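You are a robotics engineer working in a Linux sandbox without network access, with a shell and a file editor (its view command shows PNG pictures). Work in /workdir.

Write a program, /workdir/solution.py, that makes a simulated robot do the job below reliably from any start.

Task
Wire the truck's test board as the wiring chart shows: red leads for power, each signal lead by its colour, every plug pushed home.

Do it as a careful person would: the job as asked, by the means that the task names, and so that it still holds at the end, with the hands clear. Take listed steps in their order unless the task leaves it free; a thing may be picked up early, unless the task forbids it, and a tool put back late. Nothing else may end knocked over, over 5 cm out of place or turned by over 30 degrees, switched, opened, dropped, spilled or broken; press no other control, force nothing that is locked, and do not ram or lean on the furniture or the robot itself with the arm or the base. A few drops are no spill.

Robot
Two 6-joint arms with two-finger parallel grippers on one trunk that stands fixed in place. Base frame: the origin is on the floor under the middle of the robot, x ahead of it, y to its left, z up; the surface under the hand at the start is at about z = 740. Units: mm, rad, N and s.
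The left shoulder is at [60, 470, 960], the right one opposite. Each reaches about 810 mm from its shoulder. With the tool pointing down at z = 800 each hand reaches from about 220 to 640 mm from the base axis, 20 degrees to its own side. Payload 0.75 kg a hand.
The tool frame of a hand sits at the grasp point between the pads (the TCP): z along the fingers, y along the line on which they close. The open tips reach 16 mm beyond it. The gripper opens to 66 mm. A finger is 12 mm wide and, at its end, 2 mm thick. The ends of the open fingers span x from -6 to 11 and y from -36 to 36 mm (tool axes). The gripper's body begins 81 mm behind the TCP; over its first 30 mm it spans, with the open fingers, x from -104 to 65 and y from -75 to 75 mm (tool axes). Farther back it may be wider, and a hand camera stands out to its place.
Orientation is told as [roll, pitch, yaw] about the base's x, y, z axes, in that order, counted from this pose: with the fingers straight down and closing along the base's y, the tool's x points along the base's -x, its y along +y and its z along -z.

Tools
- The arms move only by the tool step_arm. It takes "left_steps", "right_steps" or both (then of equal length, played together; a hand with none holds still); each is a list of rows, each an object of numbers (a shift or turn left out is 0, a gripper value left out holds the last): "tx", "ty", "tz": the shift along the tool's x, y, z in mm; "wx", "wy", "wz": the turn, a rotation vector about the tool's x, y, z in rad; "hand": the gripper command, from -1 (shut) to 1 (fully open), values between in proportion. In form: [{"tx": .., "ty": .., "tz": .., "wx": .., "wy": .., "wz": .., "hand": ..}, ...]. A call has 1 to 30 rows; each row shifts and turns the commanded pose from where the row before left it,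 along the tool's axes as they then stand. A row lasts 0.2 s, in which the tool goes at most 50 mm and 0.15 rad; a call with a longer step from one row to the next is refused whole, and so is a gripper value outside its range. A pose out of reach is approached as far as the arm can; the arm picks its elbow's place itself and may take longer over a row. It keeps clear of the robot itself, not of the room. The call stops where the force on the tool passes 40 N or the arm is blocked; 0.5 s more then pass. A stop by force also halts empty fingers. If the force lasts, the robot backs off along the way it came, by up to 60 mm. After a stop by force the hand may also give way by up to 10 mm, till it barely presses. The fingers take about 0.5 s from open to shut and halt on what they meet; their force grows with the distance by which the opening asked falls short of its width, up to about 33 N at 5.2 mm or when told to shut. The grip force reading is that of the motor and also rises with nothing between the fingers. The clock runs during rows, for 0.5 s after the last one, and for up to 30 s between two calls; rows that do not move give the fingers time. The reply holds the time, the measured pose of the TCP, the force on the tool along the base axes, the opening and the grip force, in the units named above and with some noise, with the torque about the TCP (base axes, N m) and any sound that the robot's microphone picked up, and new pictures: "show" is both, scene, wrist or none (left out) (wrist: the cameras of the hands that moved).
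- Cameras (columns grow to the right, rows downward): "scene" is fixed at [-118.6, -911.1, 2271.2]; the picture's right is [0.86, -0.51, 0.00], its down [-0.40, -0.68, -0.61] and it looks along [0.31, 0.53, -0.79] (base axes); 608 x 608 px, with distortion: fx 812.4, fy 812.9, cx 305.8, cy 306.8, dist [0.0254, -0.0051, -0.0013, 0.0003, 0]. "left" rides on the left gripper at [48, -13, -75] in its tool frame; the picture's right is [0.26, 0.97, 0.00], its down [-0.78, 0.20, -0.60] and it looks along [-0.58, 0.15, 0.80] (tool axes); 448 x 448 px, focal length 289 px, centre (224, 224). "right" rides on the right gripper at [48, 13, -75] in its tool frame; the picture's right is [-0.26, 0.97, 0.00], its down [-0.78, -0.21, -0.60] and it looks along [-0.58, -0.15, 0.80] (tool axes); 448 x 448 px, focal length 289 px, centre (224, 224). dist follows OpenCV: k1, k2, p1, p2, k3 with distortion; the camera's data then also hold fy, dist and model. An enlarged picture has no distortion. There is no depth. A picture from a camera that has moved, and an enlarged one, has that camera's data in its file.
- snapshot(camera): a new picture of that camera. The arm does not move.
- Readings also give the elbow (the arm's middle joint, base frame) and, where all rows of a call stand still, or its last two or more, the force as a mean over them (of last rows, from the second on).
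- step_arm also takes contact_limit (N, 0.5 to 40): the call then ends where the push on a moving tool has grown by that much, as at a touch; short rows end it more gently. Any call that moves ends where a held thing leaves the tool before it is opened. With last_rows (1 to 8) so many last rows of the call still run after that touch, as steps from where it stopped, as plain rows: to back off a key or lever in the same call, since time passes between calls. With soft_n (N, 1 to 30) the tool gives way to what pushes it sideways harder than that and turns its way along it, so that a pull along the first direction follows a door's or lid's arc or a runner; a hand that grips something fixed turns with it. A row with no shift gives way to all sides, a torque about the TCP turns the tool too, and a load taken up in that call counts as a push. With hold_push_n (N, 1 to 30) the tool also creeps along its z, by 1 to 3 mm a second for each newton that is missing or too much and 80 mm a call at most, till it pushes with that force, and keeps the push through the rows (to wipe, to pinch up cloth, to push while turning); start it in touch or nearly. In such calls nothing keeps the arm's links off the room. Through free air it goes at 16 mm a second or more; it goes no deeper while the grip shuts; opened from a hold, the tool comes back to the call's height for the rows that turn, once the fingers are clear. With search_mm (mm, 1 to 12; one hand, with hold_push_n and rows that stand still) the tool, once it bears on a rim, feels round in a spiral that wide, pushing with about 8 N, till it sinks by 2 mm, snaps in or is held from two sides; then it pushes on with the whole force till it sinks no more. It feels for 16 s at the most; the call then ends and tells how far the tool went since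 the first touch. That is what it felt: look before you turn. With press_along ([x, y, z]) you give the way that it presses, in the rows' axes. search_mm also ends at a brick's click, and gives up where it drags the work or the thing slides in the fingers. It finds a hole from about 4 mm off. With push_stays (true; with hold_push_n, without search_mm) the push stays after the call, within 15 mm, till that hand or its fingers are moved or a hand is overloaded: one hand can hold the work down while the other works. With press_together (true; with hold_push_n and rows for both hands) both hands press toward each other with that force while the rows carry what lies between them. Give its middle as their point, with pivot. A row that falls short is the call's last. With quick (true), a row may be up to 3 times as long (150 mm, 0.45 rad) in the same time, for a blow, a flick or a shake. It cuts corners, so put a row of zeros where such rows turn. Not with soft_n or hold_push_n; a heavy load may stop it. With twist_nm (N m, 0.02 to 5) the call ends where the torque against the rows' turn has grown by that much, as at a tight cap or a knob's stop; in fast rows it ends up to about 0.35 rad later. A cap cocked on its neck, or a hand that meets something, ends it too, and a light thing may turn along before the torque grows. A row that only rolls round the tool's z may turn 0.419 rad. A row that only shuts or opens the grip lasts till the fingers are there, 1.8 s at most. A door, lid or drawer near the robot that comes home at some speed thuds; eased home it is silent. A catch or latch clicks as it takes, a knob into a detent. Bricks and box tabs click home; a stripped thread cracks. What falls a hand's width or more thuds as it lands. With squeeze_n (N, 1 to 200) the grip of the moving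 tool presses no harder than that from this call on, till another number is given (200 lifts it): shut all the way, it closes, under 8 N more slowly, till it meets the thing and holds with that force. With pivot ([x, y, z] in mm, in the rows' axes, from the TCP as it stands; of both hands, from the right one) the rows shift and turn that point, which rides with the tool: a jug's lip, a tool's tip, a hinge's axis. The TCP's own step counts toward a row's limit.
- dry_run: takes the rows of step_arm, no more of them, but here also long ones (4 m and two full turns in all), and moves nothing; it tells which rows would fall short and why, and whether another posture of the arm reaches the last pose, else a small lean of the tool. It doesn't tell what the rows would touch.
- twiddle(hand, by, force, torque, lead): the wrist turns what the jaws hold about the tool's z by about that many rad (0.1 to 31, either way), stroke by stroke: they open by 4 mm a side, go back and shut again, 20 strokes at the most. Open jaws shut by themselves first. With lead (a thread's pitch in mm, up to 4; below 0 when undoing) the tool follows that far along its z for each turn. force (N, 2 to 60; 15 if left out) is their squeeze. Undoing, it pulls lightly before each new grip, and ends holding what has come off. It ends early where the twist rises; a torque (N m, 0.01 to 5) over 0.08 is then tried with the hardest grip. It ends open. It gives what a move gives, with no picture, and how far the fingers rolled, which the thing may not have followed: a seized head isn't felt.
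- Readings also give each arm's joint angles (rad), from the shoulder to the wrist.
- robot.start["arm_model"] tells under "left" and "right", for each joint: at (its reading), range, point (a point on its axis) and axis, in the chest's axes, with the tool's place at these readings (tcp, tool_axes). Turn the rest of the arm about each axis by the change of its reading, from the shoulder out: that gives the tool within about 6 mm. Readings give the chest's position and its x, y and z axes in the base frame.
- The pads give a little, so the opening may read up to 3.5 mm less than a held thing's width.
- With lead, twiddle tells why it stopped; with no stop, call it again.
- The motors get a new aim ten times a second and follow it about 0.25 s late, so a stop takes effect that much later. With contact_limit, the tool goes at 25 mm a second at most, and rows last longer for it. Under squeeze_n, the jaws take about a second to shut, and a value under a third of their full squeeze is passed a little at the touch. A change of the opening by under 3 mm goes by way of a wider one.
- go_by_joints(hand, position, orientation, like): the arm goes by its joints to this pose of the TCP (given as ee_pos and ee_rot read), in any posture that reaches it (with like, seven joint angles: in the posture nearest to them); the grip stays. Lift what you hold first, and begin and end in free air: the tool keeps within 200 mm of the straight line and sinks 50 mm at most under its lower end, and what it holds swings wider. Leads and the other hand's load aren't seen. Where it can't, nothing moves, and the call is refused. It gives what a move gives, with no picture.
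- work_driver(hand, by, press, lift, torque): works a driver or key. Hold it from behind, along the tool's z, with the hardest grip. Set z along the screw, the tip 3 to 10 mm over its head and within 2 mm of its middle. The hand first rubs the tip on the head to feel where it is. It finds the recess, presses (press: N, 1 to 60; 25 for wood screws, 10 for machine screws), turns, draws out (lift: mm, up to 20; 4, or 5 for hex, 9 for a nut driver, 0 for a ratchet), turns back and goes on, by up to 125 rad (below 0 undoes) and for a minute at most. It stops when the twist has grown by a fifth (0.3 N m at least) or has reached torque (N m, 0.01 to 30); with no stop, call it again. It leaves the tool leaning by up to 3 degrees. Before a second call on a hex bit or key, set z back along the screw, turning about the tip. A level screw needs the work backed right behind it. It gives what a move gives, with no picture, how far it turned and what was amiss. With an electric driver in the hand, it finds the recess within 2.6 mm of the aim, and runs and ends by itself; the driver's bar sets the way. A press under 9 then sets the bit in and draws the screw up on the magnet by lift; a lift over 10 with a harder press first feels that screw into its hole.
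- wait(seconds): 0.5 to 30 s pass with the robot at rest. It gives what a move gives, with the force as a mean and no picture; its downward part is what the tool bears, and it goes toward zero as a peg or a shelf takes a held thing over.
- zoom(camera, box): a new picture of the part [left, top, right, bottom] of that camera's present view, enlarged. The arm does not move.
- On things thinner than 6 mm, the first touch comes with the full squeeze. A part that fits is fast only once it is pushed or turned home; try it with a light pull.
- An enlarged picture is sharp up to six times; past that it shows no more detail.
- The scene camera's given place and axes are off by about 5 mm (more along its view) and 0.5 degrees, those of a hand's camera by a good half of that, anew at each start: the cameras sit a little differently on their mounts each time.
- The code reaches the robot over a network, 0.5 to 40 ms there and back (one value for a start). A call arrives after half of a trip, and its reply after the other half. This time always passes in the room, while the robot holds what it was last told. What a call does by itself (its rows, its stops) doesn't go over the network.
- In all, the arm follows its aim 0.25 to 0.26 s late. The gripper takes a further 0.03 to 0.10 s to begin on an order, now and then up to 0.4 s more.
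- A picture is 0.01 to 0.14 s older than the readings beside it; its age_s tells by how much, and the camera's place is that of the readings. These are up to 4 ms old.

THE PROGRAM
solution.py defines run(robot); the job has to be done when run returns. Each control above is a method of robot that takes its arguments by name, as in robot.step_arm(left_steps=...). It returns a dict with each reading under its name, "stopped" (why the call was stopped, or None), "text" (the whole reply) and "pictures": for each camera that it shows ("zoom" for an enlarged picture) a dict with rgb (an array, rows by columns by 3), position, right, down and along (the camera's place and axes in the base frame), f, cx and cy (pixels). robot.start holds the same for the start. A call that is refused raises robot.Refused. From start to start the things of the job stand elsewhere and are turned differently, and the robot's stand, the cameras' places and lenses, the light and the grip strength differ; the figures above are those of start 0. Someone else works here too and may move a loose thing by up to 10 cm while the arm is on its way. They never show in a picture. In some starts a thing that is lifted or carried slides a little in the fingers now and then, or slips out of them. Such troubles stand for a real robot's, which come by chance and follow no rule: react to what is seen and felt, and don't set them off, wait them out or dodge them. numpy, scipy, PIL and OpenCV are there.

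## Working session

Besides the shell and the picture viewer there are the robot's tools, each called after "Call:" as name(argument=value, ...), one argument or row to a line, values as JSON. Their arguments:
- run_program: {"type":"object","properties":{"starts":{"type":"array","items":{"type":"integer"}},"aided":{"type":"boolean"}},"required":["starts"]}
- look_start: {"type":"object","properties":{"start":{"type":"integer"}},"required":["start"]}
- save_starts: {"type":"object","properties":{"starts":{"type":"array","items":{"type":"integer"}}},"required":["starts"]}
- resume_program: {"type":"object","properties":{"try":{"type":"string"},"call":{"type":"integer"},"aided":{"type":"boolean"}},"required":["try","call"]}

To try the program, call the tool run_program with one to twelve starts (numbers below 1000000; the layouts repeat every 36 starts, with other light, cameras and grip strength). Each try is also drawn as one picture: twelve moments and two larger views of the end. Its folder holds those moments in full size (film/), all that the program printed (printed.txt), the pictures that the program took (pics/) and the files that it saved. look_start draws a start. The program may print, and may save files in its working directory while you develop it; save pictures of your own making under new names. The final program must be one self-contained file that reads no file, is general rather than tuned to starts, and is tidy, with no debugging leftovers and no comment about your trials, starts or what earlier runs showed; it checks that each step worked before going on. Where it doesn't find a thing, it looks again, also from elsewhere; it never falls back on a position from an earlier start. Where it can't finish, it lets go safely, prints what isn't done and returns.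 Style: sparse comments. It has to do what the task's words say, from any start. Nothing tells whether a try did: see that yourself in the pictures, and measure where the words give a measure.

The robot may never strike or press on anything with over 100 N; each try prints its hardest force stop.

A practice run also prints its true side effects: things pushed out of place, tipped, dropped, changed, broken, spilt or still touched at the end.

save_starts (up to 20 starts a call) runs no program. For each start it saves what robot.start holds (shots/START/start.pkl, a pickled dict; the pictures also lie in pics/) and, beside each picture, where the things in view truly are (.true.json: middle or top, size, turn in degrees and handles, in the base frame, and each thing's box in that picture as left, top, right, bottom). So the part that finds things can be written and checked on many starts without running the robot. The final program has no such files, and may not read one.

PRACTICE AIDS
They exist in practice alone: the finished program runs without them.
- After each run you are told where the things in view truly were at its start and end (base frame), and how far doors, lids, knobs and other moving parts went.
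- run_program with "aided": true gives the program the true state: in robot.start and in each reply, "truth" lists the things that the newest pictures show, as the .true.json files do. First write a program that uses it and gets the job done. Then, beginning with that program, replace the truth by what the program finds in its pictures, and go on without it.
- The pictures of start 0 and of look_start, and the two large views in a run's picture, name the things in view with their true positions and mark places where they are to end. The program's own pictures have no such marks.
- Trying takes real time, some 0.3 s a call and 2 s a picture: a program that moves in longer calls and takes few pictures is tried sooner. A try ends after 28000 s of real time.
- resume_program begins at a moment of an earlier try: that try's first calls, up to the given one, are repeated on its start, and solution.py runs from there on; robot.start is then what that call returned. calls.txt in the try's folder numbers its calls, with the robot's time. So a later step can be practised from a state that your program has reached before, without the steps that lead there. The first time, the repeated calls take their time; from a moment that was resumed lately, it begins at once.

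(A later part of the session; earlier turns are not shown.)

```bash
cd /workdir; ls dev; wc -l dev/p*.py; cat dev/build.sh; cat dev/p1_core.py
```

```text
ba.py
ba2.py
base0.py
build.sh
dbg.py
dv.py
e0.py
e1.py
e2.py
e3.py
e4.py
e5.py
e6.py
kin.py
m1.py
m2.py
m3.py
m4.py
m5.py
m6.py
m7.py
m8.py
m9.py
mont.py
n.py
n1.py
n10.py
n2.py
n3.py
n4.py
n5.py
n6.py
n7.py
n8.py
n9.py
o1.py
o10.py
o11.py
o12.py
o13.py
o14.py
o15.py
o2.py
o3.py
o4.py
o5.py
o6.py
o7.py
o8.py
o9.py
old_p3.txt
p1_core.py
p1b_arm.py
p2_plugs.py
p3_task.py
q1.py
q2.py
q3.py
q4.py
q5.py
q6.py
q7.py
q8.py
t1.py
t2.py
t3.py
t4.py
t5.py
t6.py
u.py
  469 dev/p1_core.py
  196 dev/p1b_arm.py
  245 dev/p2_plugs.py
  578 dev/p3_task.py
 1488 total
#!/bin/bash
cd /workdir
if [ "$1" = final ]; then cat dev/p1_core.py dev/p1b_arm.py dev/p2_plugs.py dev/p3_task.py | grep -v '#D$' > solution.py
else cat dev/p1_core.py dev/p1b_arm.py dev/p2_plugs.py dev/p3_task.py dev/dbg.py $@ > solution.py; fi
python3 -m py_compile solution.py && wc -l solution.py
"""Wires the test board: finds each lead with the hand cameras, plugs in both ends and checks them.

All places are in the board's frame (mm): the origin is the middle of the row of sockets,
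x goes into the board, y to the left and z up.
"""
import collections
import functools
import itertools

import cv2
import numpy as np
from scipy.ndimage import gaussian_filter1d
from scipy.spatial.transform import Rotation

PITCH = 42.0
TABLE = -32.0
TOP = 22.0
HOUSINGS = [(0, 0, (190, 85, 30)), (1, 1, (88, 92, 102)), (2, 2, (175, 175, 168)), (3, 6, (28, 88, 55)),
            (7, 7, (115, 117, 125)), (8, 10, (35, 70, 150)), (11, 11, (100, 42, 130)), (12, 16, (42, 43, 46)),
            (17, 17, (52, 58, 75)), (18, 18, (112, 142, 152)), (19, 19, (150, 38, 40))]
POWER_SOCKETS = 10

SIZE = 448
FOCAL = 288.6
DOWN = np.diag([-1.0, 1.0, -1.0])
TIPS = np.array([3.3, 0.0, 16.0])
OPENING = 66.0
JOINTS = [0, 1, 3, 4, 5, 6]
STIFFNESS = np.array([75.0, 185.0, 150.0, 25.0, 100.0, 10.0])
X, Y, Z = np.eye(3)


# ---------------------------------------------------------------- geometry

def turn(vector):
    return cv2.Rodrigues(np.asarray(vector, float))[0]


def turn_of(R):
    return Rotation.from_matrix(R).as_rotvec()


def pose(R, p):
    M = np.eye(4)
    M[:3, :3], M[:3, 3] = R, p
    return M


def inverse(M):
    return pose(M[:3, :3].T, -M[:3, :3].T @ M[:3, 3])


def apply(M, points):
    return np.asarray(points, float) @ M[:3, :3].T + M[:3, 3]


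def nudge(M, step):
    """Shifts a pose by step[:3] and turns it about its own origin by step[3:]."""
    return pose(turn(step[3:]) @ M[:3, :3], M[:3, 3] + step[:3])


def gap(A, B):
    """The step that takes pose B to pose A."""
    return np.r_[A[:3, 3] - B[:3, 3], turn_of(A[:3, :3] @ B[:3, :3].T)]


def shifted(M, by):
    return pose(M[:3, :3], M[:3, 3] + by)


def axes(*columns):
    u, _, v = np.linalg.svd(np.array(columns, float).T)
    return u @ v


def unit(v):
    return v / np.maximum(np.linalg.norm(v, axis=-1, keepdims=True), 1e-9)


def wrap(angle):
    return (angle + np.pi) % (2 * np.pi) - np.pi


def heading_of(M):
    return np.arctan2(M[1, 0], M[0, 0])


def hand_at(point, yaw, lean):
    """The fingertips are at the point and point down, leaning by `lean` toward the heading `yaw`."""
    R = turn(Z * yaw) @ turn(-Y * lean) @ DOWN
    return pose(R, point - R @ TIPS)


def socket_y(k):
    return (9.5 - k) * PITCH


def sample(image, uv):
    count = uv.size // 2
    grid = np.zeros((count // 1024 + 1, 1024, 2), np.float32)
    grid.reshape(-1, 2)[:count] = uv.reshape(-1, 2)
    values = cv2.remap(image, grid, None, cv2.INTER_LINEAR, borderValue=(np.nan,) * 3)
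    return values.reshape((-1,) + image.shape[2:])[:count].reshape(uv.shape[:-1] + image.shape[2:])


class View:
    """A picture of a hand camera; `cam` is the camera's pose in the board's frame."""

    def __init__(self, picture, arm):
        self.rgb = np.asarray(picture['rgb'], np.float32)
        self.f = picture['f']
        self.centre = np.array([picture['cx'], picture['cy']]) - 0.5
        self.arm, self.width = arm, arm.width
        self.mount, self.cast, self.even = arm.mount, arm.cast, None
        self.cam = arm.tool() @ arm.mount
        self.free = self.finger_mask() == 0

    def project(self, points, cam=None):
        cam = self.cam if cam is None else cam
        local = (points - cam[:3, 3]) @ cam[:3, :3]
        return local[..., :2] / np.maximum(local[..., 2:], 1.0) * self.f + self.centre

    def glimpse(self, image, points, steps, cam):
        """The image's values at the points, for each of several steps of the camera."""
        R = (Rotation.from_rotvec(steps[:, 3:]).as_matrix() @ cam[:3, :3]).astype(np.float32)
        local = (np.float32(points - cam[:3, 3]) - np.float32(steps[:, None, :3])) @ R
        return sample(image, local[..., :2] / np.maximum(local[..., 2:], 1) * self.f + self.centre)

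    def frames(self, points, margin=0, cam=None):
        """Tells which points lie within the picture, widened by a margin."""
        return (np.abs(self.project(points, cam) - SIZE / 2) < SIZE / 2 + margin).all(-1)

    def rays(self, uv):
        xy = (np.asarray(uv, float) - self.centre) / self.f
        return np.concatenate([xy, np.ones_like(xy[..., :1])], -1) @ self.cam[:3, :3].T

    def on_level(self, uv, z):
        ray = self.rays(uv)
        return self.cam[:3, 3] + ray * (z - self.cam[2, 3]) / np.minimum(ray[..., 2:], -1e-3)

    def motion(self, points, cam=None):
        """Pixels moved per mm that the points move, as 2 x 3 matrices."""
        cam = self.cam if cam is None else cam
        local = (points - cam[:3, 3]) @ cam[:3, :3]
        depth = np.maximum(local[:, 2, None, None], 1.0)
        return self.f / depth * (cam[:3, :2].T - local[:, :2, None] / depth * cam[:3, 2])

    def finger_mask(self, margin=0.5):
        mask = np.zeros((SIZE, SIZE), np.uint8)
        for side in (1, -1):
            for solid in FINGER:
                points = finger_points(solid, side, self.width)
                hull = cv2.convexHull(np.round(self.project(points, self.mount) * 8).astype(np.int32))
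                cv2.fillConvexPoly(mask, hull, 1, shift=3)
        reach = 2 * int(margin * self.f / 90 + 1) + 1
        return cv2.dilate(mask, cv2.getStructuringElement(cv2.MORPH_ELLIPSE, (reach, reach)))

    def cover(self, points):
        """Leaves out of account what the hull of these points hides."""
        mask = np.zeros((SIZE, SIZE), np.uint8)
        cv2.fillConvexPoly(mask, cv2.convexHull(self.project(points).astype(np.int32)), 1)
        self.free = self.free & (mask == 0)

    def masked(self, image):
        image = image.astype(np.float32)
        image[~self.free] = np.nan
        return image

    def balanced(self):
        """The picture with the table's grey at about one."""
        if self.even is None:
            rgb = self.rgb / self.cast
            grey = rgb.mean(2)[::4, ::4]
            self.even = rgb / np.float32(max(np.percentile(grey, 90), 60))
        return self.even

    def mixed(self, weights):
        return self.masked(self.balanced() @ np.float32(weights))


def strongest(response, offsets):
    """Place and height of each row's peak; the height is zero where there is none."""
    valid = np.isfinite(response).all(1)
    response = np.nan_to_num(response)
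    peak = response.argmax(1)
    valid &= (peak > 0) & (peak < response.shape[1] - 1)
    peak = np.clip(peak, 1, response.shape[1] - 2)
    a, b, c = (response[np.arange(len(peak)), peak + k] for k in (-1, 0, 1))
    place = offsets[peak] + 0.5 * (offsets[1] - offsets[0]) * (a - c) / np.minimum(a - 2 * b + c, -1e-6)
    return place, np.where(valid, b, 0.0)


def robust_fit(J, r, noise, prior_mean, prior_info):
    """Solves J x = r with a Gaussian prior, disregarding outliers."""
    x = np.zeros(J.shape[1])
    for scale in (4.0, 3.0, 2.0, 1.5, 1.5):
        weight = 1 / (1 + ((J @ x - r) / (scale * noise)) ** 2) / noise ** 2
        info = J.T @ (J * weight[:, None])
        x = np.linalg.solve(info + prior_info, J.T @ (weight * r) + prior_info @ prior_mean)
    return x, info, np.abs(J @ x - r) / noise


# ---------------------------------------------------------------- the fingers

# Blade and root of a finger: x from the tip's middle, depth from the gripping face, z.
FINGER = [np.array([[5, 0, 16], [-5, 0, 16], [5, 2, 16], [-5, 2, 16], [16.8, 5.4, -40], [16.5, 26.6, -40],
                    [-30, 7, -56], [-30, 33, -56]], float),
          np.array([[x, y, z] for y in (6, 40) for x, z in
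                    ((17, -39), (23, -43), (28, -52), (28, -60), (-30, -56))], float)]


def finger_points(points, side, width):
    points = np.asarray(points, float)
    return np.stack([points[..., 0] + TIPS[0], side * (points[..., 1] + width / 2), points[..., 2]], -1)


def find_mount(view):
    """Finds the camera's true place on the gripper from the outlines of the open fingers."""
    outline = [((4.9, 2, 16), (11, 15.2, -14)), ((4.9, 0, 16), (-4.9, 0, 16)), ((-4.9, 0, 16), (-15.3, 2.9, -14))]
    points, along, inside = [], [], []
    for side in (1, -1):
        for ends in outline:
            a, b = finger_points(ends, side, view.width)
            for s in np.linspace(0.1, 0.9, 10):
                points.append(a + s * (b - a))
                along.append(unit(b - a))
                inside.append(finger_points((0, 4, -5), side, view.width))
    points, along, inside = np.array(points), np.array(along), np.array(inside)
    bright = np.minimum(view.rgb.max(2), 130)
    mount = nominal = view.arm.nominal_mount
    zoom = view.f / FOCAL
    for reach in (28, 16, 8, 4, 3):
        uv, motion = view.project(points, mount), view.motion(points, mount)
        normal = unit(np.einsum('nij,nj->ni', motion, along))[:, ::-1] * [1, -1]
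        normal *= np.sign(((uv - view.project(inside, mount)) * normal).sum(1))[:, None]
        offsets = np.arange(-reach * zoom, reach * zoom, 0.25)
        profile = sample(bright, uv[:, None] + normal[:, None] * offsets[:, None])
        place, height = strongest(gaussian_filter1d(profile, 4, order=1, mode='nearest'), offsets)
        seen = height > 2
        J = -np.einsum('ni,nij->nj', normal, motion)[seen]
        step, _, misfit = robust_fit(J, place[seen], reach * zoom / 10, nominal[:3, 3] - mount[:3, 3], np.eye(3) / 9)
        mount = shifted(mount, step)
    return mount, np.sum(misfit < 2.5) / len(points)


# ---------------------------------------------------------------- the board

def board_edges():
    """Short pieces of the edges of labels and holes: middle, half length as a vector, bright side."""
    pieces = []

    def outline(middle, u, v, sign):
        for across, along in ((u, v), (-u, v), (v, u), (-v, u)):
            count = max(2, round(np.linalg.norm(along) / (3.5 if sign < 0 else 2)))
            for s in (np.arange(count) + 0.5) / count * 2 - 1:
                pieces.append((middle + across + s * along, 0.8 * along / count, sign * unit(across)))

    for first, last, colour in HOUSINGS:
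        if min(colour) < 150:
            middle = (socket_y(first) + socket_y(last)) / 2
            outline(np.array([15.27, middle, 22.25]), 7.15 * X, (16.58 + (last - first) * PITCH / 2) * Y, -1)
        for k in range(first, last + 1):
            hole = socket_y(k) * Y
            if min(colour) < 150:
                outline(hole + 15.15 * Z, 4.06 * Z, 16.58 * Y, -1)
            if k < POWER_SOCKETS:
                outline(hole, 3.21 * Z, 6.56 * Y, 1)
            else:
                for angle in np.arange(6) * np.pi / 3:
                    out = np.cos(angle) * Z + np.sin(angle) * Y
                    pieces.append((hole + 2.12 * out, 0.4 * np.cross(X, out), out))
    return [np.array(column) for column in zip(*pieces)]


def board_colours():
    points, colours = [], []
    for first, last, colour in HOUSINGS:
        for y in np.arange(socket_y(last) - 14, socket_y(first) + 15, 7.0):
            for z in (-11, -5, 5, 15):
                points.append((0, y, z))
                colours.append((150, 150, 150) if z > 11 else colour)
            for x in (2, 12, 19, 27):
                points.append((x, y, TOP))
                colours.append((185, 185, 185) if 8 < x < 22 else colour)
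            points += [(1, y, -25), (-12, y, TABLE)]
            colours += [(115, 92, 58), (140, 140, 136)]
    return np.array(points, float), np.array(colours, np.float32)


EDGE_AT, EDGE_HALF, EDGE_BRIGHT = board_edges()
EDGE_UPRIGHT, EDGE_OF_HOLE = np.abs(EDGE_BRIGHT[:, 1]) > 0.6, EDGE_AT[:, 2] < 8
PAINT_AT, PAINT = board_colours()


def best_of(score, cov, first, brood):
    """Random search for the best step within a Gaussian spread; returns the step and its score."""
    root, rng = np.linalg.cholesky(cov), np.random.default_rng(0)
    tries = rng.normal(size=(first, len(cov))) * rng.uniform(0.7, 1.8, (first, 1))
    tries[0] = 0
    values = np.zeros(0)
    for k in range(9):
        fresh = tries[len(values):]
        scores = np.concatenate([score(part @ root.T) for part in np.array_split(fresh, len(fresh) // 500 + 1)])
        values = np.r_[values, scores - 0.003 * (fresh ** 2).sum(1)]
        order = np.argsort(-values)[:12]
        spread = 0.35 * 0.7 ** k * rng.uniform(0.2, 1.5, (12 * brood, 1))
        children = np.repeat(tries[order], brood, 0) + spread * rng.normal(size=(12 * brood, len(cov)))
        tries, values = np.vstack([tries[order], children]), values[order]
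    return root @ tries[0], values[0]


def match_colours(view, cov, doubt):
    """Rough camera pose from the row of coloured housings."""
    scale = view.f / np.linalg.norm(view.cam[[0, 2], 3])
    image = view.masked(cv2.GaussianBlur(view.rgb, (0, 0), 2.5 * scale))
    near = view.frames(PAINT_AT, 2 * doubt * scale)
    points, paint = PAINT_AT[near], PAINT[near]

    def score(steps):
        seen = view.glimpse(image, points, steps, view.cam)
        valid = np.isfinite(seen[..., 0]).astype(np.float32)
        seen = np.nan_to_num(seen)
        count = valid.sum(1)[:, None] + 1e-3
        mean_seen, mean_paint = np.ones(len(points), np.float32) @ seen / count, valid @ paint / count
        flat = seen.reshape(len(steps), -1)
        both = flat @ paint.ravel() - (count * mean_seen * mean_paint).sum(1)
        own = np.einsum('ij,ij->i', flat, flat) - (count * mean_seen ** 2).sum(1)
        model = valid @ (paint ** 2).sum(1) - (count * mean_paint ** 2).sum(1)
        return both / np.sqrt(np.abs(own * model) + 1) * (count / (count + 25))[:, 0]

    step, likeness = best_of(score, cov, *((20000, 50) if doubt > 50 else (int(60 * doubt), 5)))
    return nudge(view.cam, step) if likeness > 0.4 else view.cam


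def edges_in(view, cam, margin):
    """The pieces of edge that can be made out, a step of 1 mm across each as seen, and its length in pixels."""
    rays = EDGE_AT - cam[:3, 3]
    across = unit(np.cross(rays, EDGE_HALF))
    slant = (across * EDGE_BRIGHT).sum(1)
    scale = view.f / np.maximum(rays @ cam[:3, 2], 1.0)
    chosen = view.frames(EDGE_AT, margin, cam) & (np.abs(slant) * scale > np.where(EDGE_OF_HOLE, 1.5, 0.5))
    return np.flatnonzero(chosen), (across * np.sign(slant)[:, None])[chosen], scale[chosen]


def search_edges(view, start, cov, doubt):
    """Rough camera pose from the edges: those found count for a pose, those in sight but missing against it."""
    pieces, across, scale = edges_in(view, start, min(doubt * view.f / start[2, 3], 150))
    if len(pieces) < 6:
        return start, 0.0
    grey = view.masked(cv2.GaussianBlur(view.rgb.mean(2), (0, 0), max(0.2 * np.median(scale), 0.5)))
    step = across * np.maximum(0.45, 0.9 / scale)[:, None]
    points = np.vstack([EDGE_AT[pieces] + step, EDGE_AT[pieces] - step])
    weight = (1 + EDGE_UPRIGHT[pieces] + 0.5 * EDGE_OF_HOLE[pieces]).astype(np.float32)
    weight /= 10 + np.sum(weight * np.isfinite(sample(grey, view.project(EDGE_AT[pieces], start))))

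    def score(steps):
        bright, dark = np.split(view.glimpse(grey, points, steps, start), 2, axis=1)
        return np.nan_to_num(np.clip(5 * (bright - dark) / (bright + 20), 0, 1) - 0.3) @ weight

    step, value = best_of(score, cov, int(np.clip(150 * doubt ** 2, 1500, 30000)), 30)
    return nudge(start, step), value


def edge_misses(view, cam, reach):
    """For the pieces in sight: how far off each is found (NaN if it is not), and how that changes with the camera."""
    pieces, across, scale = edges_in(view, cam, -3)
    at, offsets = EDGE_AT[pieces], np.arange(-reach - 0.5, reach + 0.51, 0.1)
    spots = (at[:, None, None] + EDGE_HALF[pieces, None, None] * np.linspace(-1, 1, 5)[:, None, None]
             + across[:, None, None] * offsets[:, None])
    profile = sample(view.masked(view.rgb.mean(2)), view.project(spots, cam)).mean(1)
    response = gaussian_filter1d(profile, 2.0, axis=1, order=1, mode='nearest')[:, 5:-5] * 10
    place, height = strongest(response, offsets[5:-5])
    J, clear = -np.hstack([across, np.cross(at - cam[:3, 3], across)]), np.isfinite(response).all(1)
    return pieces[clear], np.where(height > 15, place, np.nan)[clear], J[clear], scale[clear]


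def fit_edges(view, cam, cov):
    """Camera pose and its information matrix from the board's edges, or None if too few of them fit."""
    for reach in (1.2, 0.8, 0.6, 0.6):
        pieces, place, J, scale = edge_misses(view, cam, reach)
        good = np.isfinite(place)
        noise = np.hypot(0.1, 0.25 / scale[good]) * reach / 0.6
        step, info, misfit = robust_fit(J[good], place[good], noise, gap(view.cam, cam), np.linalg.inv(cov))
        cam = nudge(cam, step)
    good[good] = misfit < 1.5
    judged = good | ~EDGE_OF_HOLE[pieces] | (len(pieces) < 20)
    upright = judged & EDGE_UPRIGHT[pieces]
    view.share = '%d/%d,%d/%d' % (good.sum(), judged.sum(), good[upright].sum(), upright.sum())  #D
    if good.sum() < 0.55 * judged.sum() + 3 or good[upright].sum() < 0.6 * upright.sum() - 1:
        return None
    return cam, info


def match_board(view, cov):
    middle = np.median(EDGE_AT[view.frames(EDGE_AT)], axis=0) - view.cam[:3, 3]
    across = np.cross(np.eye(3), unit(middle))
    moves = np.hstack([across, np.cross(middle, across)])
    doubt = np.sqrt(np.trace(moves @ cov @ moves.T))
    view.doubt = doubt  #D
    if doubt < 4.5 or np.linalg.norm(middle) < 200:
        return fit_edges(view, search_edges(view, view.cam, cov, doubt)[0], cov)
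    narrowed = np.linalg.inv(np.linalg.inv(cov) + moves.T @ moves / 2.5 ** 2)
    return fit_edges(view, search_edges(view, match_colours(view, cov, doubt), narrowed, 4.0)[0], cov)


def shows_hole(view, socket):
    pieces, place, _, _ = edge_misses(view, view.cam, 0.6)
    own = EDGE_OF_HOLE[pieces] & (np.abs(EDGE_AT[pieces, 1] - socket_y(socket)) < 10)
    found = own & (np.abs(place) < 0.35)
    return found.sum() >= max(0.65 * own.sum(), 4) and (found & EDGE_UPRIGHT[pieces]).any()


class Calibration:
    """Kalman filter for the board's place (x, y, z, yaw) and the joints' reading errors of both arms."""

    def __init__(self):
        self.state = np.r_[500.0, 0.0, 740.0 - TABLE, 0.0, np.zeros(12)]
        joints = [0.012, 0.015, 0.02, 0.05, 0.05, 0.05]
        self.cov = np.diag(np.r_[60.0, 50.0, 3.0, 0.08, joints, joints] ** 2)

    def board(self):
        return pose(turn(Z * self.state[3]), self.state[:3])

    def drift(self, part, travel):
        """Play and sag change with every move."""
        play = np.array([0.001, 0.001, 0.0015, 0.005, 0.004, 0.005])
        change = play ** 2 * (np.minimum(np.abs(travel) / 0.02, 1) ** 2 * 0.3 + 5 * np.abs(travel))
        self.cov[part, part] += np.diag(change + 1e-8)

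    def sensitivity(self, view):
        arm, into = view.arm, inverse(self.board())[:3, :3]
        M, J = arm.forward(arm.q + self.state[arm.part])
        J[:3] += np.cross(J[3:].T, M[:3, :3] @ arm.mount[:3, 3]).T
        H = np.zeros((6, len(self.state)))
        H[:3, arm.part], H[3:, arm.part] = into @ J[:3], into @ J[3:]
        H[:3, :3] = -into
        H[:, 3] = -np.r_[np.cross(Z, view.cam[:3, 3]), Z]
        return H

    def sight(self, view):
        """Places the view by the board in it and learns from that; tells whether the board was found."""
        if view.frames(EDGE_AT).sum() < 20:
            return False
        H = self.sensitivity(view)
        floor = np.diag(np.r_[[0.1] * 3, [0.0007] * 3] ** 2)
        for doubt in (0.0, 0.025, 0.06):
            spread = self.cov.copy()
            spread[view.arm.part, view.arm.part] += np.diag(doubt * np.array([0.2, 0.2, 0.3, 1, 1, 1])) ** 2
            cov = H @ spread @ H.T + floor
            match = match_board(view, cov)
            if match:
                break
        else:
            note('  sight failed', view.f // 1, getattr(view, 'share', ''))  #D
            return False
        cam, info = match
        view.prior = view.cam, cov  #D
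        note('  sight', view.f // 1, doubt, '%.1f' % view.doubt, view.share, 'chi %.1f' % np.sqrt(gap(cam, view.cam) @ np.linalg.solve(cov, gap(cam, view.cam))))  #D
        self.cov = spread
        weight = np.linalg.inv(cov)
        before = self.state.copy()
        for _ in range(3):
            miss = gap(cam, view.cam) + H @ (self.state - before)
            self.state = before + self.cov @ H.T @ weight @ miss
            view.cam = view.arm.tool() @ view.arm.mount
        known = weight - weight @ np.linalg.inv(weight + info / 3) @ weight
        self.cov = self.cov - self.cov @ H.T @ known @ H @ self.cov
        view.cam = cam
        return True
```

```bash
cd /workdir; cat dev/p1b_arm.py; cat dev/dbg.py
```

```text
# ---------------------------------------------------------------- the arms

class Trail:
    """Learns how far each joint trails its aim: by a slowly changing sag, and by friction against its way."""

    def __init__(self):
        friction = np.array([2, 11, 6, 10, 3, 7]) * 1e-3
        self.noise = np.array([1.2, 1.5, 1.8, 4, 3, 3]) * 1e-3
        self.state = np.c_[np.zeros(6), friction]
        self.cov = np.array([np.diag([2 * n, 1.5 * n]) ** 2 for n in self.noise])

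    def lead(self, way):
        return self.state[:, 0] + way * self.state[:, 1]

    def wander(self, travel):
        self.cov[:, 0, 0] += self.noise ** 2 * min(0.1 + 6 * travel, 4)

    def learn(self, lag, way):
        for j in np.flatnonzero(way):
            h = np.array([1, way[j]])
            gain = self.cov[j] @ h / (h @ self.cov[j] @ h + self.noise[j] ** 2)
            self.state[j] += gain * np.clip(lag[j] - h @ self.state[j], -5 * self.noise[j], 5 * self.noise[j])
            self.cov[j] -= np.outer(gain, h @ self.cov[j])


class Arm:
    def __init__(self, robot, name, calibration):
        self.robot, self.name, self.calibration = robot, name, calibration
        self.side = s = 1 if name == 'left' else -1
        self.part = slice(4, 10) if name == 'left' else slice(10, 16)
        model = robot.start['arm_model'][name]
        points, self.q = np.array(model['point']), np.array(model['at'])[JOINTS]
        self.shoulder = points[1] + np.round(robot.start['chest position'])
        links = np.diff([points[1], points[3], points[5], model['tcp']], axis=0)
        self.upper, self.fore, self.hand = np.linalg.norm(links, axis=1)
        self.crank = np.arccos(links[0, 2] / self.upper) - self.q[1]
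        self.nominal_mount = pose(axes((0.2561 * s, 0.9666, 0), (-0.7756, 0.2055 * s, -0.5968),
                                       (-0.5769, 0.1529 * s, 0.8024)), (48.3, -12.8 * s, -74.6))
        self.mount, self.cast = self.nominal_mount, np.ones(3, np.float32)
        self.take(robot.start)
        self.aim, self.way, self.trail, self.heard = self.q, np.zeros(6), Trail(), ''

    def forward(self, q):
        """The tool's pose in the base frame and its Jacobian."""
        up = -self.side * Z
        base = turn(up * q[0])
        elbow = self.shoulder + self.upper * base @ turn(Y * (q[1] + self.crank)) @ Z
        forearm = base @ turn(Y * (q[1] + q[2])) @ turn(up * q[3])
        wrist = elbow + self.fore * forearm[:, 2]
        R = forearm @ turn(Y * q[4]) @ turn(up * q[5])
        tcp = wrist + self.hand * R[:, 2]
        hinges = np.array([up, base[:, 1], base[:, 1], forearm @ up, forearm[:, 1], R @ up])
        levers = tcp - np.array([self.shoulder, self.shoulder, elbow, wrist, wrist, wrist])
        return pose(R, tcp), np.vstack([np.cross(hinges, levers).T, hinges.T])

    def joints_for(self, target):
        """The joint readings at which the tool truly stands at `target`, or as near as the arm stretches."""
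        M = self.calibration.board() @ target
        x, y, z = M[:3, 3] - self.hand * M[:3, 2] - self.shoulder
        a, b = self.upper, self.fore
        bend = np.arccos(np.clip((x * x + y * y + z * z - a * a - b * b) / (2 * a * b), -1, 1))
        tilt = np.arctan2(np.hypot(x, y), z) - np.arctan2(b * np.sin(bend), a + b * np.cos(bend))
        heading = np.arctan2(y, x)
        W = (turn(Z * heading) @ turn(Y * (tilt + bend))).T @ M[:3, :3]
        q = np.array([heading, tilt - self.crank, bend + self.crank, np.arctan2(W[1, 2], W[0, 2]),
                      np.arccos(np.clip(W[2, 2], -1, 1)), np.arctan2(W[2, 1], -W[2, 0])])
        q[[0, 3, 5]] *= -self.side
        return q - self.calibration.state[self.part]

    def strain(self, target):
        """Zero where the arm is at ease; it grows toward full stretch, a straight wrist and the joints' ends."""
        q = self.joints_for(target)
        level = np.array([q[1], -q[2], abs(q[3]), -q[4], q[4], abs(q[5])])
        easy, limit = np.array([[1.0, -0.75, 1.4, -0.55, 1.9, 2.4], [1.17, -0.42, 2.6, -0.12, 2.12, 2.95]])
        excess = np.maximum((level - easy) / (limit - easy), 0)
        return 6 * np.sum(excess ** 2) if excess.max() < 1 else np.inf

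    def tool(self):
        """The true pose of the tool in the board's frame."""
        return inverse(self.calibration.board()) @ self.forward(self.q + self.calibration.state[self.part])[0]

    def set_reading(self, M, q):
        here, J = self.forward(q)
        weight = np.r_[[0.012] * 3, [2.5] * 3]
        A = J * weight[:, None]
        q = q + np.linalg.solve(A.T @ A + np.eye(6) * 0.5, A.T @ (gap(M, here) * weight))
        self.calibration.drift(self.part, q - self.q)
        self.q = q

    def take(self, reply):
        def get(key):
            return np.array(reply[f'{self.name}_{key}'], float)

        self.set_reading(pose(Rotation.from_euler('xyz', get('ee_rot')).as_matrix() @ DOWN, get('ee_pos')),
                         get('joint angles')[JOINTS])
        self.width, self.force = float(get('grip_width')), get('contact_force')

    def leg(self, start, end, speed, ease):
        """Joint angles, one set a row, that carry the tool along a straight line while the wrist turns evenly."""
        a, b = self.forward(start)[0], self.forward(end)[0]
        count = int(max(np.linalg.norm(gap(a, b)[:3]) / 20, np.abs(end - start).max() / 0.1)) + 1
        qs, poses, bend = [start], [a], np.zeros(6)
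        for s in np.arange(1, count) / count:
            q = start + s * (end - start)
            for _ in range(2):
                M, J = self.forward(q + bend)
                A, miss = J[:3, :3], a[:3, 3] + s * (b - a)[:3, 3] - M[:3, 3]
                bend[:3] += np.linalg.solve(A.T @ A + 400 * np.eye(3), A.T @ miss)
            qs.append(q + bend)
            poses.append(M)
        qs, poses = np.array(qs + [end]), poses + [b]
        steps = np.array([gap(there, here) for here, there in zip(poses, poses[1:])])
        time = np.cumsum(np.max([np.linalg.norm(steps[:, :3], axis=1) / speed, np.linalg.norm(steps[:, 3:], axis=1)
                                 / 0.125, np.abs(np.diff(qs, axis=0)).max(1) / 0.25], 0) + 1e-6)
        rows = np.cumsum([0.6] + [1] * max(int(np.ceil(time[-1] - 0.6 - sum(ease))), 0) + ease)
        return np.array([np.interp(rows / rows[-1] * time[-1], np.r_[0, time], column) for column in qs.T]).T

    def play(self, aims, opening=None, rest=0, **options):
        """Commands one set of joint angles a row; tells whether all rows ran."""
        rows, here = [], self.forward(self.aim)[0]
        for aim in aims:
            there = self.forward(aim)[0]
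            step = gap(there, here)
            parts = int(max(np.linalg.norm(step[:3]) / 49.5, np.linalg.norm(step[3:]) / 0.148)) + 1
            for k in range(parts):
                R = turn(step[3:] * k / parts) @ here[:3, :3]
                values = np.r_[R.T @ step[:3], R.T @ step[3:]] / parts
                rows.append(dict(zip(('tx', 'ty', 'tz', 'wx', 'wy', 'wz'), values.tolist())))
            self.aim, here = aim, there
        rows += [{'tx': 0.0} for _ in range(rest)]
        if opening is not None:
            rows = rows or [{}]
            rows[len(rows) // 2]['hand'] = 2 * min(opening, OPENING) / OPENING - 1
        for first in range(0, len(rows), 30):
            reply = self.robot.step_arm(**{f'{self.name}_steps': rows[first:first + 30]}, **options)
            self.take(reply)
            self.heard += str(reply.get('heard', ''))
            if reply['stopped'] or any('out of reach' in key for key in reply):
                note('STOP', self.name, reply['stopped'], [k for k in reply if 'reach' in k], self.q, self.force)  #D
                self.aim = self.q
                return False
        return True

    def go(self, *targets, speed=44.0, exact=False, start=None, **options):
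        """Moves through poses or joint angles, leading each joint by what it will trail."""
        qs, before = [self.q if start is None else start], self.q
        ease = [step / speed for step in (22, 11, 5, 3.5, 3, 2) if step < speed] if exact else [0.5, 0.2]
        for k, target in enumerate(targets):
            end = target if target.ndim == 1 else self.joints_for(target)
            qs.extend(self.leg(qs[-1], end, speed, ease if k == len(targets) - 1 else []))
        anchor, self.way, aims = qs[0].copy(), np.zeros(6), []
        for q in qs[1:]:
            moves = np.abs(q - anchor) > 6e-4
            self.way[moves], anchor[moves] = np.sign(q - anchor)[moves], q[moves]
            aims.append(q + self.trail.lead(self.way))
        done = self.play(aims, **options)
        self.moves.append((exact and done, before, qs[-1], self.aim, self.q, self.way.copy(), self.trail.state.copy()))  #D
        self.trail.wander(np.abs(self.q - before).max())
        if done and exact:
            self.trail.learn(self.aim - self.q, self.way)
        return done

    def press(self, target, point, force):
        """Aims past the target, so that the soft joints give just this force at a point of the tool."""
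        q = self.joints_for(target)
        M, J = self.forward(q)
        force = self.calibration.board()[:3, :3] @ force
        torques = J.T @ np.r_[force, np.cross(M[:3, :3] @ point, force)] / 1000
        aim = q + self.trail.lead(self.way) + torques / STIFFNESS
        return self.play([(self.aim + aim) / 2, aim])

    def relax(self, **options):
        """Takes the push off the joints."""
        return self.play([self.q + self.trail.lead(0)], **options)

    def grip(self, opening):
        return self.play([], opening)

    def look(self, box=None):
        if box is None:
            picture = self.robot.snapshot(camera=self.name)['pictures'][self.name]
        else:
            picture = self.robot.zoom(camera=self.name, box=box)['pictures']['zoom']
        cam = pose(axes(picture['right'], picture['down'], picture['along']), picture['position'])
        self.set_reading(cam @ inverse(self.nominal_mount), self.q)
        return View(picture, self)

    def look_at(self, point, size):
        """An enlarged picture, `size` pixels of the whole view wide, around a point."""
        local = apply(inverse(self.tool() @ self.mount), point)
        size = int(np.clip(size, SIZE // 6 + 1, SIZE))
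        corner = np.clip(local[:2] / max(local[2], 1.0) * FOCAL + SIZE / 2 - size / 2, 0, SIZE - size)
        left, top = (int(v) for v in corner)
        return self.look([left, top, left + size, top + size])


# ---- debugging aids
import pickle, time
np.set_printoptions(precision=1, suppress=True, linewidth=200)
_count = [0]; _clock = [0.0]; _notes = open('notes.txt', 'w'); _truth = [None]
Arm.moves = []
def note(*a):
    print('%4.0f v%d' % (_clock[0], _count[0]), *a, file=_notes, flush=True)
def pack(view):
    return dict(png=cv2.imencode('.png', np.clip(view.rgb, 0, 255).astype(np.uint8))[1], bits=np.packbits(view.free), f=view.f, centre=view.centre, cam=view.cam, mount=view.mount, cast=view.cast,
             width=view.width, name=view.arm.name, truth=_truth[0], board=view.arm.calibration.board(), q=view.arm.q, tool=view.arm.tool())
def dump(view, tag, **more):
    _count[0] += 1
    pickle.dump(dict(pack(view), tag=tag, **more), open('v%04d_%s.pkl' % (_count[0], tag), 'wb'))

class Rec:
    def __init__(self, robot):
        self.robot, self.start, self.Refused, self.log, self.t0 = robot, robot.start, robot.Refused, [], time.time()
    def __getattr__(self, name):
        def call(**kw):
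            t = time.time(); r = getattr(self.robot, name)(**kw)
            _clock[0] = r.get('clock', _clock[0]); _truth[0] = r.get('truth', _truth[0])
            if r.get('heard') and r['heard'] != 'snap': note('HEARD', r['heard'])
            self.log.append((name, kw, {k: v for k, v in r.items() if k not in ('pictures', 'text', 'truth')}, time.time() - t))
            return r
        return call
    def save(self, end=False):
        pickle.dump(({k: v for k, v in self.start.items() if k != 'pictures'}, self.log, Arm.moves), open('log.pkl', 'wb'))
        if end: print('real %.0f s, cpu %.0f s, sim %.0f s, %d calls, home %d' % (time.time() - self.t0, time.process_time(), _clock[0], len(self.log), len(self.job.home)))
```

```bash
cd /workdir; cat dev/p2_plugs.py
```

```text
# ---------------------------------------------------------------- plugs

def ring(x, radius, count=12):
    angles = np.arange(count) * 2 * np.pi / count
    return np.c_[np.full(count, x), radius * np.cos(angles), radius * np.sin(angles)]


def block(back, front, y, z, bevel=0.4):
    corners = [(back, y - bevel, z - bevel), (back + bevel, y, z - bevel), (back + bevel, y - bevel, z),
               (front, y - bevel, z - bevel), (front - bevel, y, z - bevel), (front - bevel, y - bevel, z)]
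    return np.array([(a, b * s, c * t) for a, b, c in corners for s in (1, -1) for t in (1, -1)])


class Shape:
    """A plug in its own frame: the origin is the middle of the body and x points into the socket."""

    def __init__(self, body, nose, sleeve_radius, width, facets):
        self.shoulder, self.tip = body[:, 0].max(), nose[:, 0].max()
        self.tail, self.rest = -self.shoulder - 9, body[:, 2].max()
        sleeve = np.vstack([ring(-self.shoulder, sleeve_radius), ring(self.tail, sleeve_radius)])
        self.solids, self.width, self.facets = [body, nose, sleeve], width, facets


POWER = Shape(block(-10, 10, 7.87, 4.27), block(8, 18, 5.9, 2.8), 3.1, 16.0, 2)
SIGNAL = Shape(np.vstack([ring(-11, 5.1, 6), ring(-10.1, 6, 6), ring(10.1, 6, 6), ring(11, 5.1, 6)]),
               np.vstack([ring(11, 1.8), ring(23.3, 1.8), ring(24.5, 1.25), ring(25, 0.4)]), 2.7, 10.4, 6)

# For each colour: where it lies in the plane of hues, and the mix of channels in which it stands out.
HUES = {'yellow': (0.24, 0.71), 'red': (0.70, 0.37), 'orange': (0.48, 0.53), 'green': (-0.57, 0.06),
        'blue': (-0.25, -0.62), 'purple': (0.33, -0.41)}
DARK = (-0.33, -0.34, -0.33)
MIXES = {'yellow': (0, 1, -1), 'orange': (0.6, 0.2, -0.8), 'green': (-1.5, 2, -0.5), 'blue': (-0.7, -0.3, 1),
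         'purple': (0.8, -1.8, 1), 'black': DARK}


def shape_of(colour):
    return POWER if colour == 'yellow' else SIGNAL


def plug_outline(view, shape, M, spacing):
    """Points on a plug's outline (in its own frame), their outward normals in the picture and their parts."""
    flats = [view.project(apply(M, solid)) for solid in shape.solids]
    hulls = [cv2.convexHull(uv.astype(np.float32), returnPoints=False)[:, 0] for uv in flats]
    sides = [unit(uv[np.roll(hull, -1)] - uv[hull])[:, ::-1] * [1, -1] for uv, hull in zip(flats, hulls)]
    from_behind = apply(inverse(M), view.cam[:3, 3])[0] < -shape.shoulder
    points, normals, parts = [], [], []
    for k, (solid, uv, hull) in enumerate(zip(shape.solids, flats, hulls)):
        ends = np.roll(hull, -1)
        reach = np.r_[0, np.cumsum(np.linalg.norm(uv[ends] - uv[hull], axis=1))]
        along = np.arange(spacing / 2, reach[-1], spacing)
        edge = np.searchsorted(reach, along) - 1
        share = ((along - reach[edge]) / np.diff(reach)[edge])[:, None]
        at = solid[hull[edge]] * (1 - share) + solid[ends[edge]] * share
        here = view.project(apply(M, at))
        keep = (at[:, 0] > shape.tail + 0.1) & (apply(M, at)[:, 0] < -0.5)
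        for other in range(3):
            if other != k and not (k == 2 and from_behind):
                outside = np.einsum('nij,ij->ni', here[:, None] - flats[other][hulls[other]], sides[other])
                keep &= outside.max(1) > 0.3 * spacing
        if k == 2:
            keep &= at[:, 0] < -shape.shoulder - 0.1
        if k != 1 or shape is POWER:
            points.append(at[keep])
            normals.append(sides[k][edge[keep]])
            parts.append(np.full(keep.sum(), k))
    return np.vstack(points), np.vstack(normals), np.concatenate(parts)


def fit_plug(view, colour, start, spread, reaches=(3.0, 2.0, 1.2, 0.7, 0.5), expected=None):
    """Fits a plug to its outline. `spread` is the doubt about `expected`, along and about its own axes.

    Returns the pose and the share of the outline in sight that fits.
    """
    shape, M = shape_of(colour), start
    expected = start if expected is None else expected
    frame = np.kron(np.eye(2), expected[:3, :3])
    prior = frame @ np.diag(1 / np.array(spread, float) ** 2) @ frame.T
    images = view.mixed(MIXES[colour]), view.mixed(DARK)
    scale = view.f / max(apply(inverse(view.cam), M[:3, 3])[2], 30.0)
    blur = max(0.8, 0.15 * scale)
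    share = 0.0
    for reach in reaches:
        points, normals, parts = plug_outline(view, shape, M, max(0.8 * scale, 1.5))
        if len(points) < 8:
            return M, 0.0
        points = apply(M, points)
        offsets = np.arange(-reach * scale - 2 * blur, reach * scale + 2 * blur, blur / 2)
        spots = view.project(points)[:, None] + normals[:, None] * offsets[:, None]
        profile = np.where(parts[:, None] == 2, sample(images[1], spots), sample(images[0], spots))
        response = -gaussian_filter1d(profile, 2, order=1, mode='nearest') * 5
        middle = np.isfinite(response[:, len(offsets) // 2])
        place, height = strongest(np.nan_to_num(response) * np.exp(-0.5 * (offsets / offsets[0]) ** 2), offsets)
        seen = middle & (height > 0.07)
        pull = np.einsum('ni,nij->nj', normals, view.motion(points))
        J = np.hstack([pull, np.cross(points - M[:3, 3], pull)])[seen]
        noise = np.hypot(0.3 * reach * scale, 0.3)
        step, _, misfit = robust_fit(J, place[seen], noise, gap(expected, M), prior)
        M = nudge(M, step)
        share = np.sum(misfit < 1.5) / (middle.sum() + 5)
    return M, share


def colour_maps(even):
    """How much each pixel of a white-balanced picture is of each lead's colour, from 0 to 1."""
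    r, g, b = np.moveaxis(even, -1, 0)
    top = np.maximum(even.max(-1), 0.25)
    u, v = (r - g) / top, ((r + g) / 2 - b) / top
    strength, hue = np.hypot(u, v), np.arctan2(v, u)
    maps = {}
    for name, (hue_u, hue_v) in HUES.items():
        width = 0.2 if name in ('yellow', 'orange', 'red') else 0.4
        near = np.clip(2 - 2 * np.abs(wrap(hue - np.arctan2(hue_v, hue_u))) / width / 1.2, 0, 1)
        maps[name] = near * np.clip((strength / np.hypot(hue_u, hue_v) - 0.35) / 0.3, 0, 1)
    maps['black'] = np.clip((0.55 - top) / 0.15, 0, 1) * np.clip((0.4 - strength) / 0.15, 0, 1)
    return maps


def patch(xs, ys, step):
    return np.array([(x, y, 0) for x in np.arange(xs[0], xs[1] + 0.1, step) for y in np.arange(ys[0], ys[1] + 0.1, step)])


class Chart:
    """The colour maps of views from one place, the sharpest last, laid flat at one point a millimetre."""

    def __init__(self, views, middle, half, level):
        xs = np.arange(middle[0] - half[0], min(middle[0] + half[0], 50))
        ys = np.arange(middle[1] - half[1], middle[1] + half[1])
        self.view, self.grid = views[0], np.stack(np.meshgrid(xs, ys, [level], indexing='ij'), -1)[:, :, 0]
        self.even = np.full(self.grid.shape, np.nan, np.float32)
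        for view in views:
            even = sample(view.masked(view.balanced()), view.project(self.grid))
            self.even = np.where(np.isfinite(even), even, self.even)
        self.seen = np.isfinite(self.even[..., 0])
        self.maps = colour_maps(np.nan_to_num(self.even, nan=1.0))

    def at(self, image, points):
        return sample(image, (points[..., :2] - self.grid[0, 0, :2])[..., ::-1])

    def shows(self, plug, margin):
        points = apply(plug, patch((-22 - margin, 18 + margin), (-8 - margin, 8 + margin), 4))
        return np.nan_to_num(self.at(self.seen.astype(np.float32), points)).min() > 0.5


def cable_of(colour):
    return 'red' if colour == 'yellow' else colour


def find_plugs(chart, colour, least):
    """The plugs of a colour that lie on the table, as (score, pose), the best first. A clear one scores 1.5."""
    shape = shape_of(colour)
    own, dark = chart.maps[colour], chart.maps['black']
    cable = cv2.dilate(chart.maps[cable_of(colour)], np.ones((3, 3)))
    on_table = (np.abs(chart.grid[..., :2] - (-160, 0)) < (152, 500)).all(-1)
    spots = np.argwhere((cv2.blur(own, (9, 9)) > 0.5) & on_table)
    if not len(spots):
        return []
    spots = spots[np.unique(spots // 2, axis=0, return_index=True)[1]]
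    side, front, back = (6.5, 16, -9) if shape is POWER else (4, 10, -10)
    body = [(x, y * side) for x in np.linspace(back, min(front, 9), 7) for y in (-1, -0.4, 0.4, 1)]
    body += [(x, y) for x in np.arange(12, front + 1, 4) for y in (-4, 0, 4)]
    around = [(x, y * (side + 6)) for x in (-10, -5, 0, 5, 10) for y in (-1, 1)]
    around += [(x, y * side) for x in (back - 7, front + 7) for y in (-1.3, 1.3)]
    parts = [(own, body, 1.0), (own, around, -0.6), (dark, [(x, 0) for x in (-14, -16, -18)], 0.25),
             (cable, [(x, 0) for x in (-25, -28, -31, -34)], 0.3), (own, [(x, 0) for x in (27, 30, 33)], -0.1)]
    headings = np.arange(36) * np.pi / 18
    turns = np.array([turn(Z * heading)[:2, :2] for heading in headings])
    places, scores = chart.grid[tuple(spots.T)], 0
    for image, points, weight in parts:
        points = places[:, None, None, :2] + np.einsum('hij,nj->hni', turns, np.array(points, float))
        scores = scores + weight * np.nan_to_num(chart.at(image, points)).mean(2)
    scores[places[:, :1] - 26 * np.cos(headings) > -8] = 0
    best, found = scores.max(1), []
    while best.max() > least + 0.15 * (colour == 'black'):
        k = best.argmax()
        M = pose(turn(Z * headings[scores[k].argmax()]), places[k])
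        found.append((best[k], M))
        along, across, _ = apply(inverse(M), places).T
        best[(along > back - 17) & (along < front + 8) & (np.abs(across) < side + 5)] = 0
    return found


# ---------------------------------------------------------------- cables

LEAD = 300.0
STRIDE = 4.0


def cable_end(chart, plug):
    """Where a power plug's cable leaves it and its heading there, as they appear on the chart."""
    points = apply(plug, [(POWER.tail, 0, 0), (POWER.tail - 10, 0, 0)])
    near, far = chart.view.on_level(chart.view.project(points), chart.grid[0, 0, 2])[:, :2]
    return np.r_[near, np.arctan2(*(far - near)[::-1])]


def follow_cable(chart, miss, start, ends):
    """The cost of the best smooth run of red, as long as a lead, from one cable end to each of the others."""
    bends = np.array([-0.34, -0.22, -0.12, -0.05, 0, 0.05, 0.12, 0.22, 0.34])
    place, heading, curve, cost = start[None, :2], start[2:], np.zeros(1), np.zeros(1)
    best = np.full(len(ends), np.inf)
    for length in np.arange(STRIDE, LEAD * 1.25, STRIDE):
        stiffness = 0.25 if length < 10 else 1.0
        cost = (cost[:, None] + stiffness * (10 * bends ** 2 + 25 * (bends - curve[:, None]) ** 2)).ravel()
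        curve, heading = np.tile(bends, len(place)), (heading[:, None] + bends).ravel()
        place = np.repeat(place, len(bends), 0) + STRIDE * np.c_[np.cos(heading), np.sin(heading)]
        cost += np.nan_to_num(chart.at(miss, place), nan=2.0)
        order = np.argsort(cost)[:4000]
        order = order[cost[order] < cost[order[0]] + 30]
        cells = np.c_[place[order] // 2, heading[order] // 0.16] @ [1e7, 1e3, 1]
        order = order[np.sort(np.unique(cells, return_index=True)[1])[:900]]
        place, heading, curve, cost = place[order], heading[order], curve[order], cost[order]
        if length > LEAD * 0.75:
            off = np.linalg.norm(place[:, None] - ends[:, :2], axis=2)
            kink = wrap(heading[:, None] - ends[:, 2] - np.pi)
            total = cost[:, None] * LEAD / length + (off / 3) ** 2 + (kink / 0.4) ** 2
            best = np.minimum(best, total.min(0) + ((length - LEAD) / 12) ** 2)
    return best


def cable_costs(chart, plugs):
    """For each two power plugs, how badly the picture bears out that one lead joins them."""
    red = cv2.GaussianBlur(chart.maps['red'], (0, 0), 1.0)
    covered = np.max([image for name, image in chart.maps.items() if name != 'red'], 0)
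    covered = np.maximum(cv2.dilate(covered, np.ones((3, 3))), ~chart.seen)
    miss = np.minimum(3.5 * (1 - np.minimum(red / 0.8, 1)), 3.5 - 2.2 * covered).astype(np.float32)
    ends = np.array([cable_end(chart, plug) for plug in plugs])
    costs = np.minimum([follow_cable(chart, miss, end, ends) for end in ends], 90)
    return 0.7 * np.minimum(costs, costs.T) + 0.3 * np.maximum(costs, costs.T)


def pairings(costs, left, single=40.0):
    """The cheapest way to pair up the numbers in `left`: its cost and its pairs."""
    @functools.cache
    def best(rest):
        if not rest:
            return 0.0, ()
        first, rest = rest[0], rest[1:]
        options = [(best(rest)[0] + single, best(rest)[1])]
        for k, other in enumerate(rest):
            cost, pairs = best(rest[:k] + rest[k + 1:])
            options.append((cost + costs[first, other], pairs + ((first, other),)))
        return min(options)

    return best(tuple(left))
```

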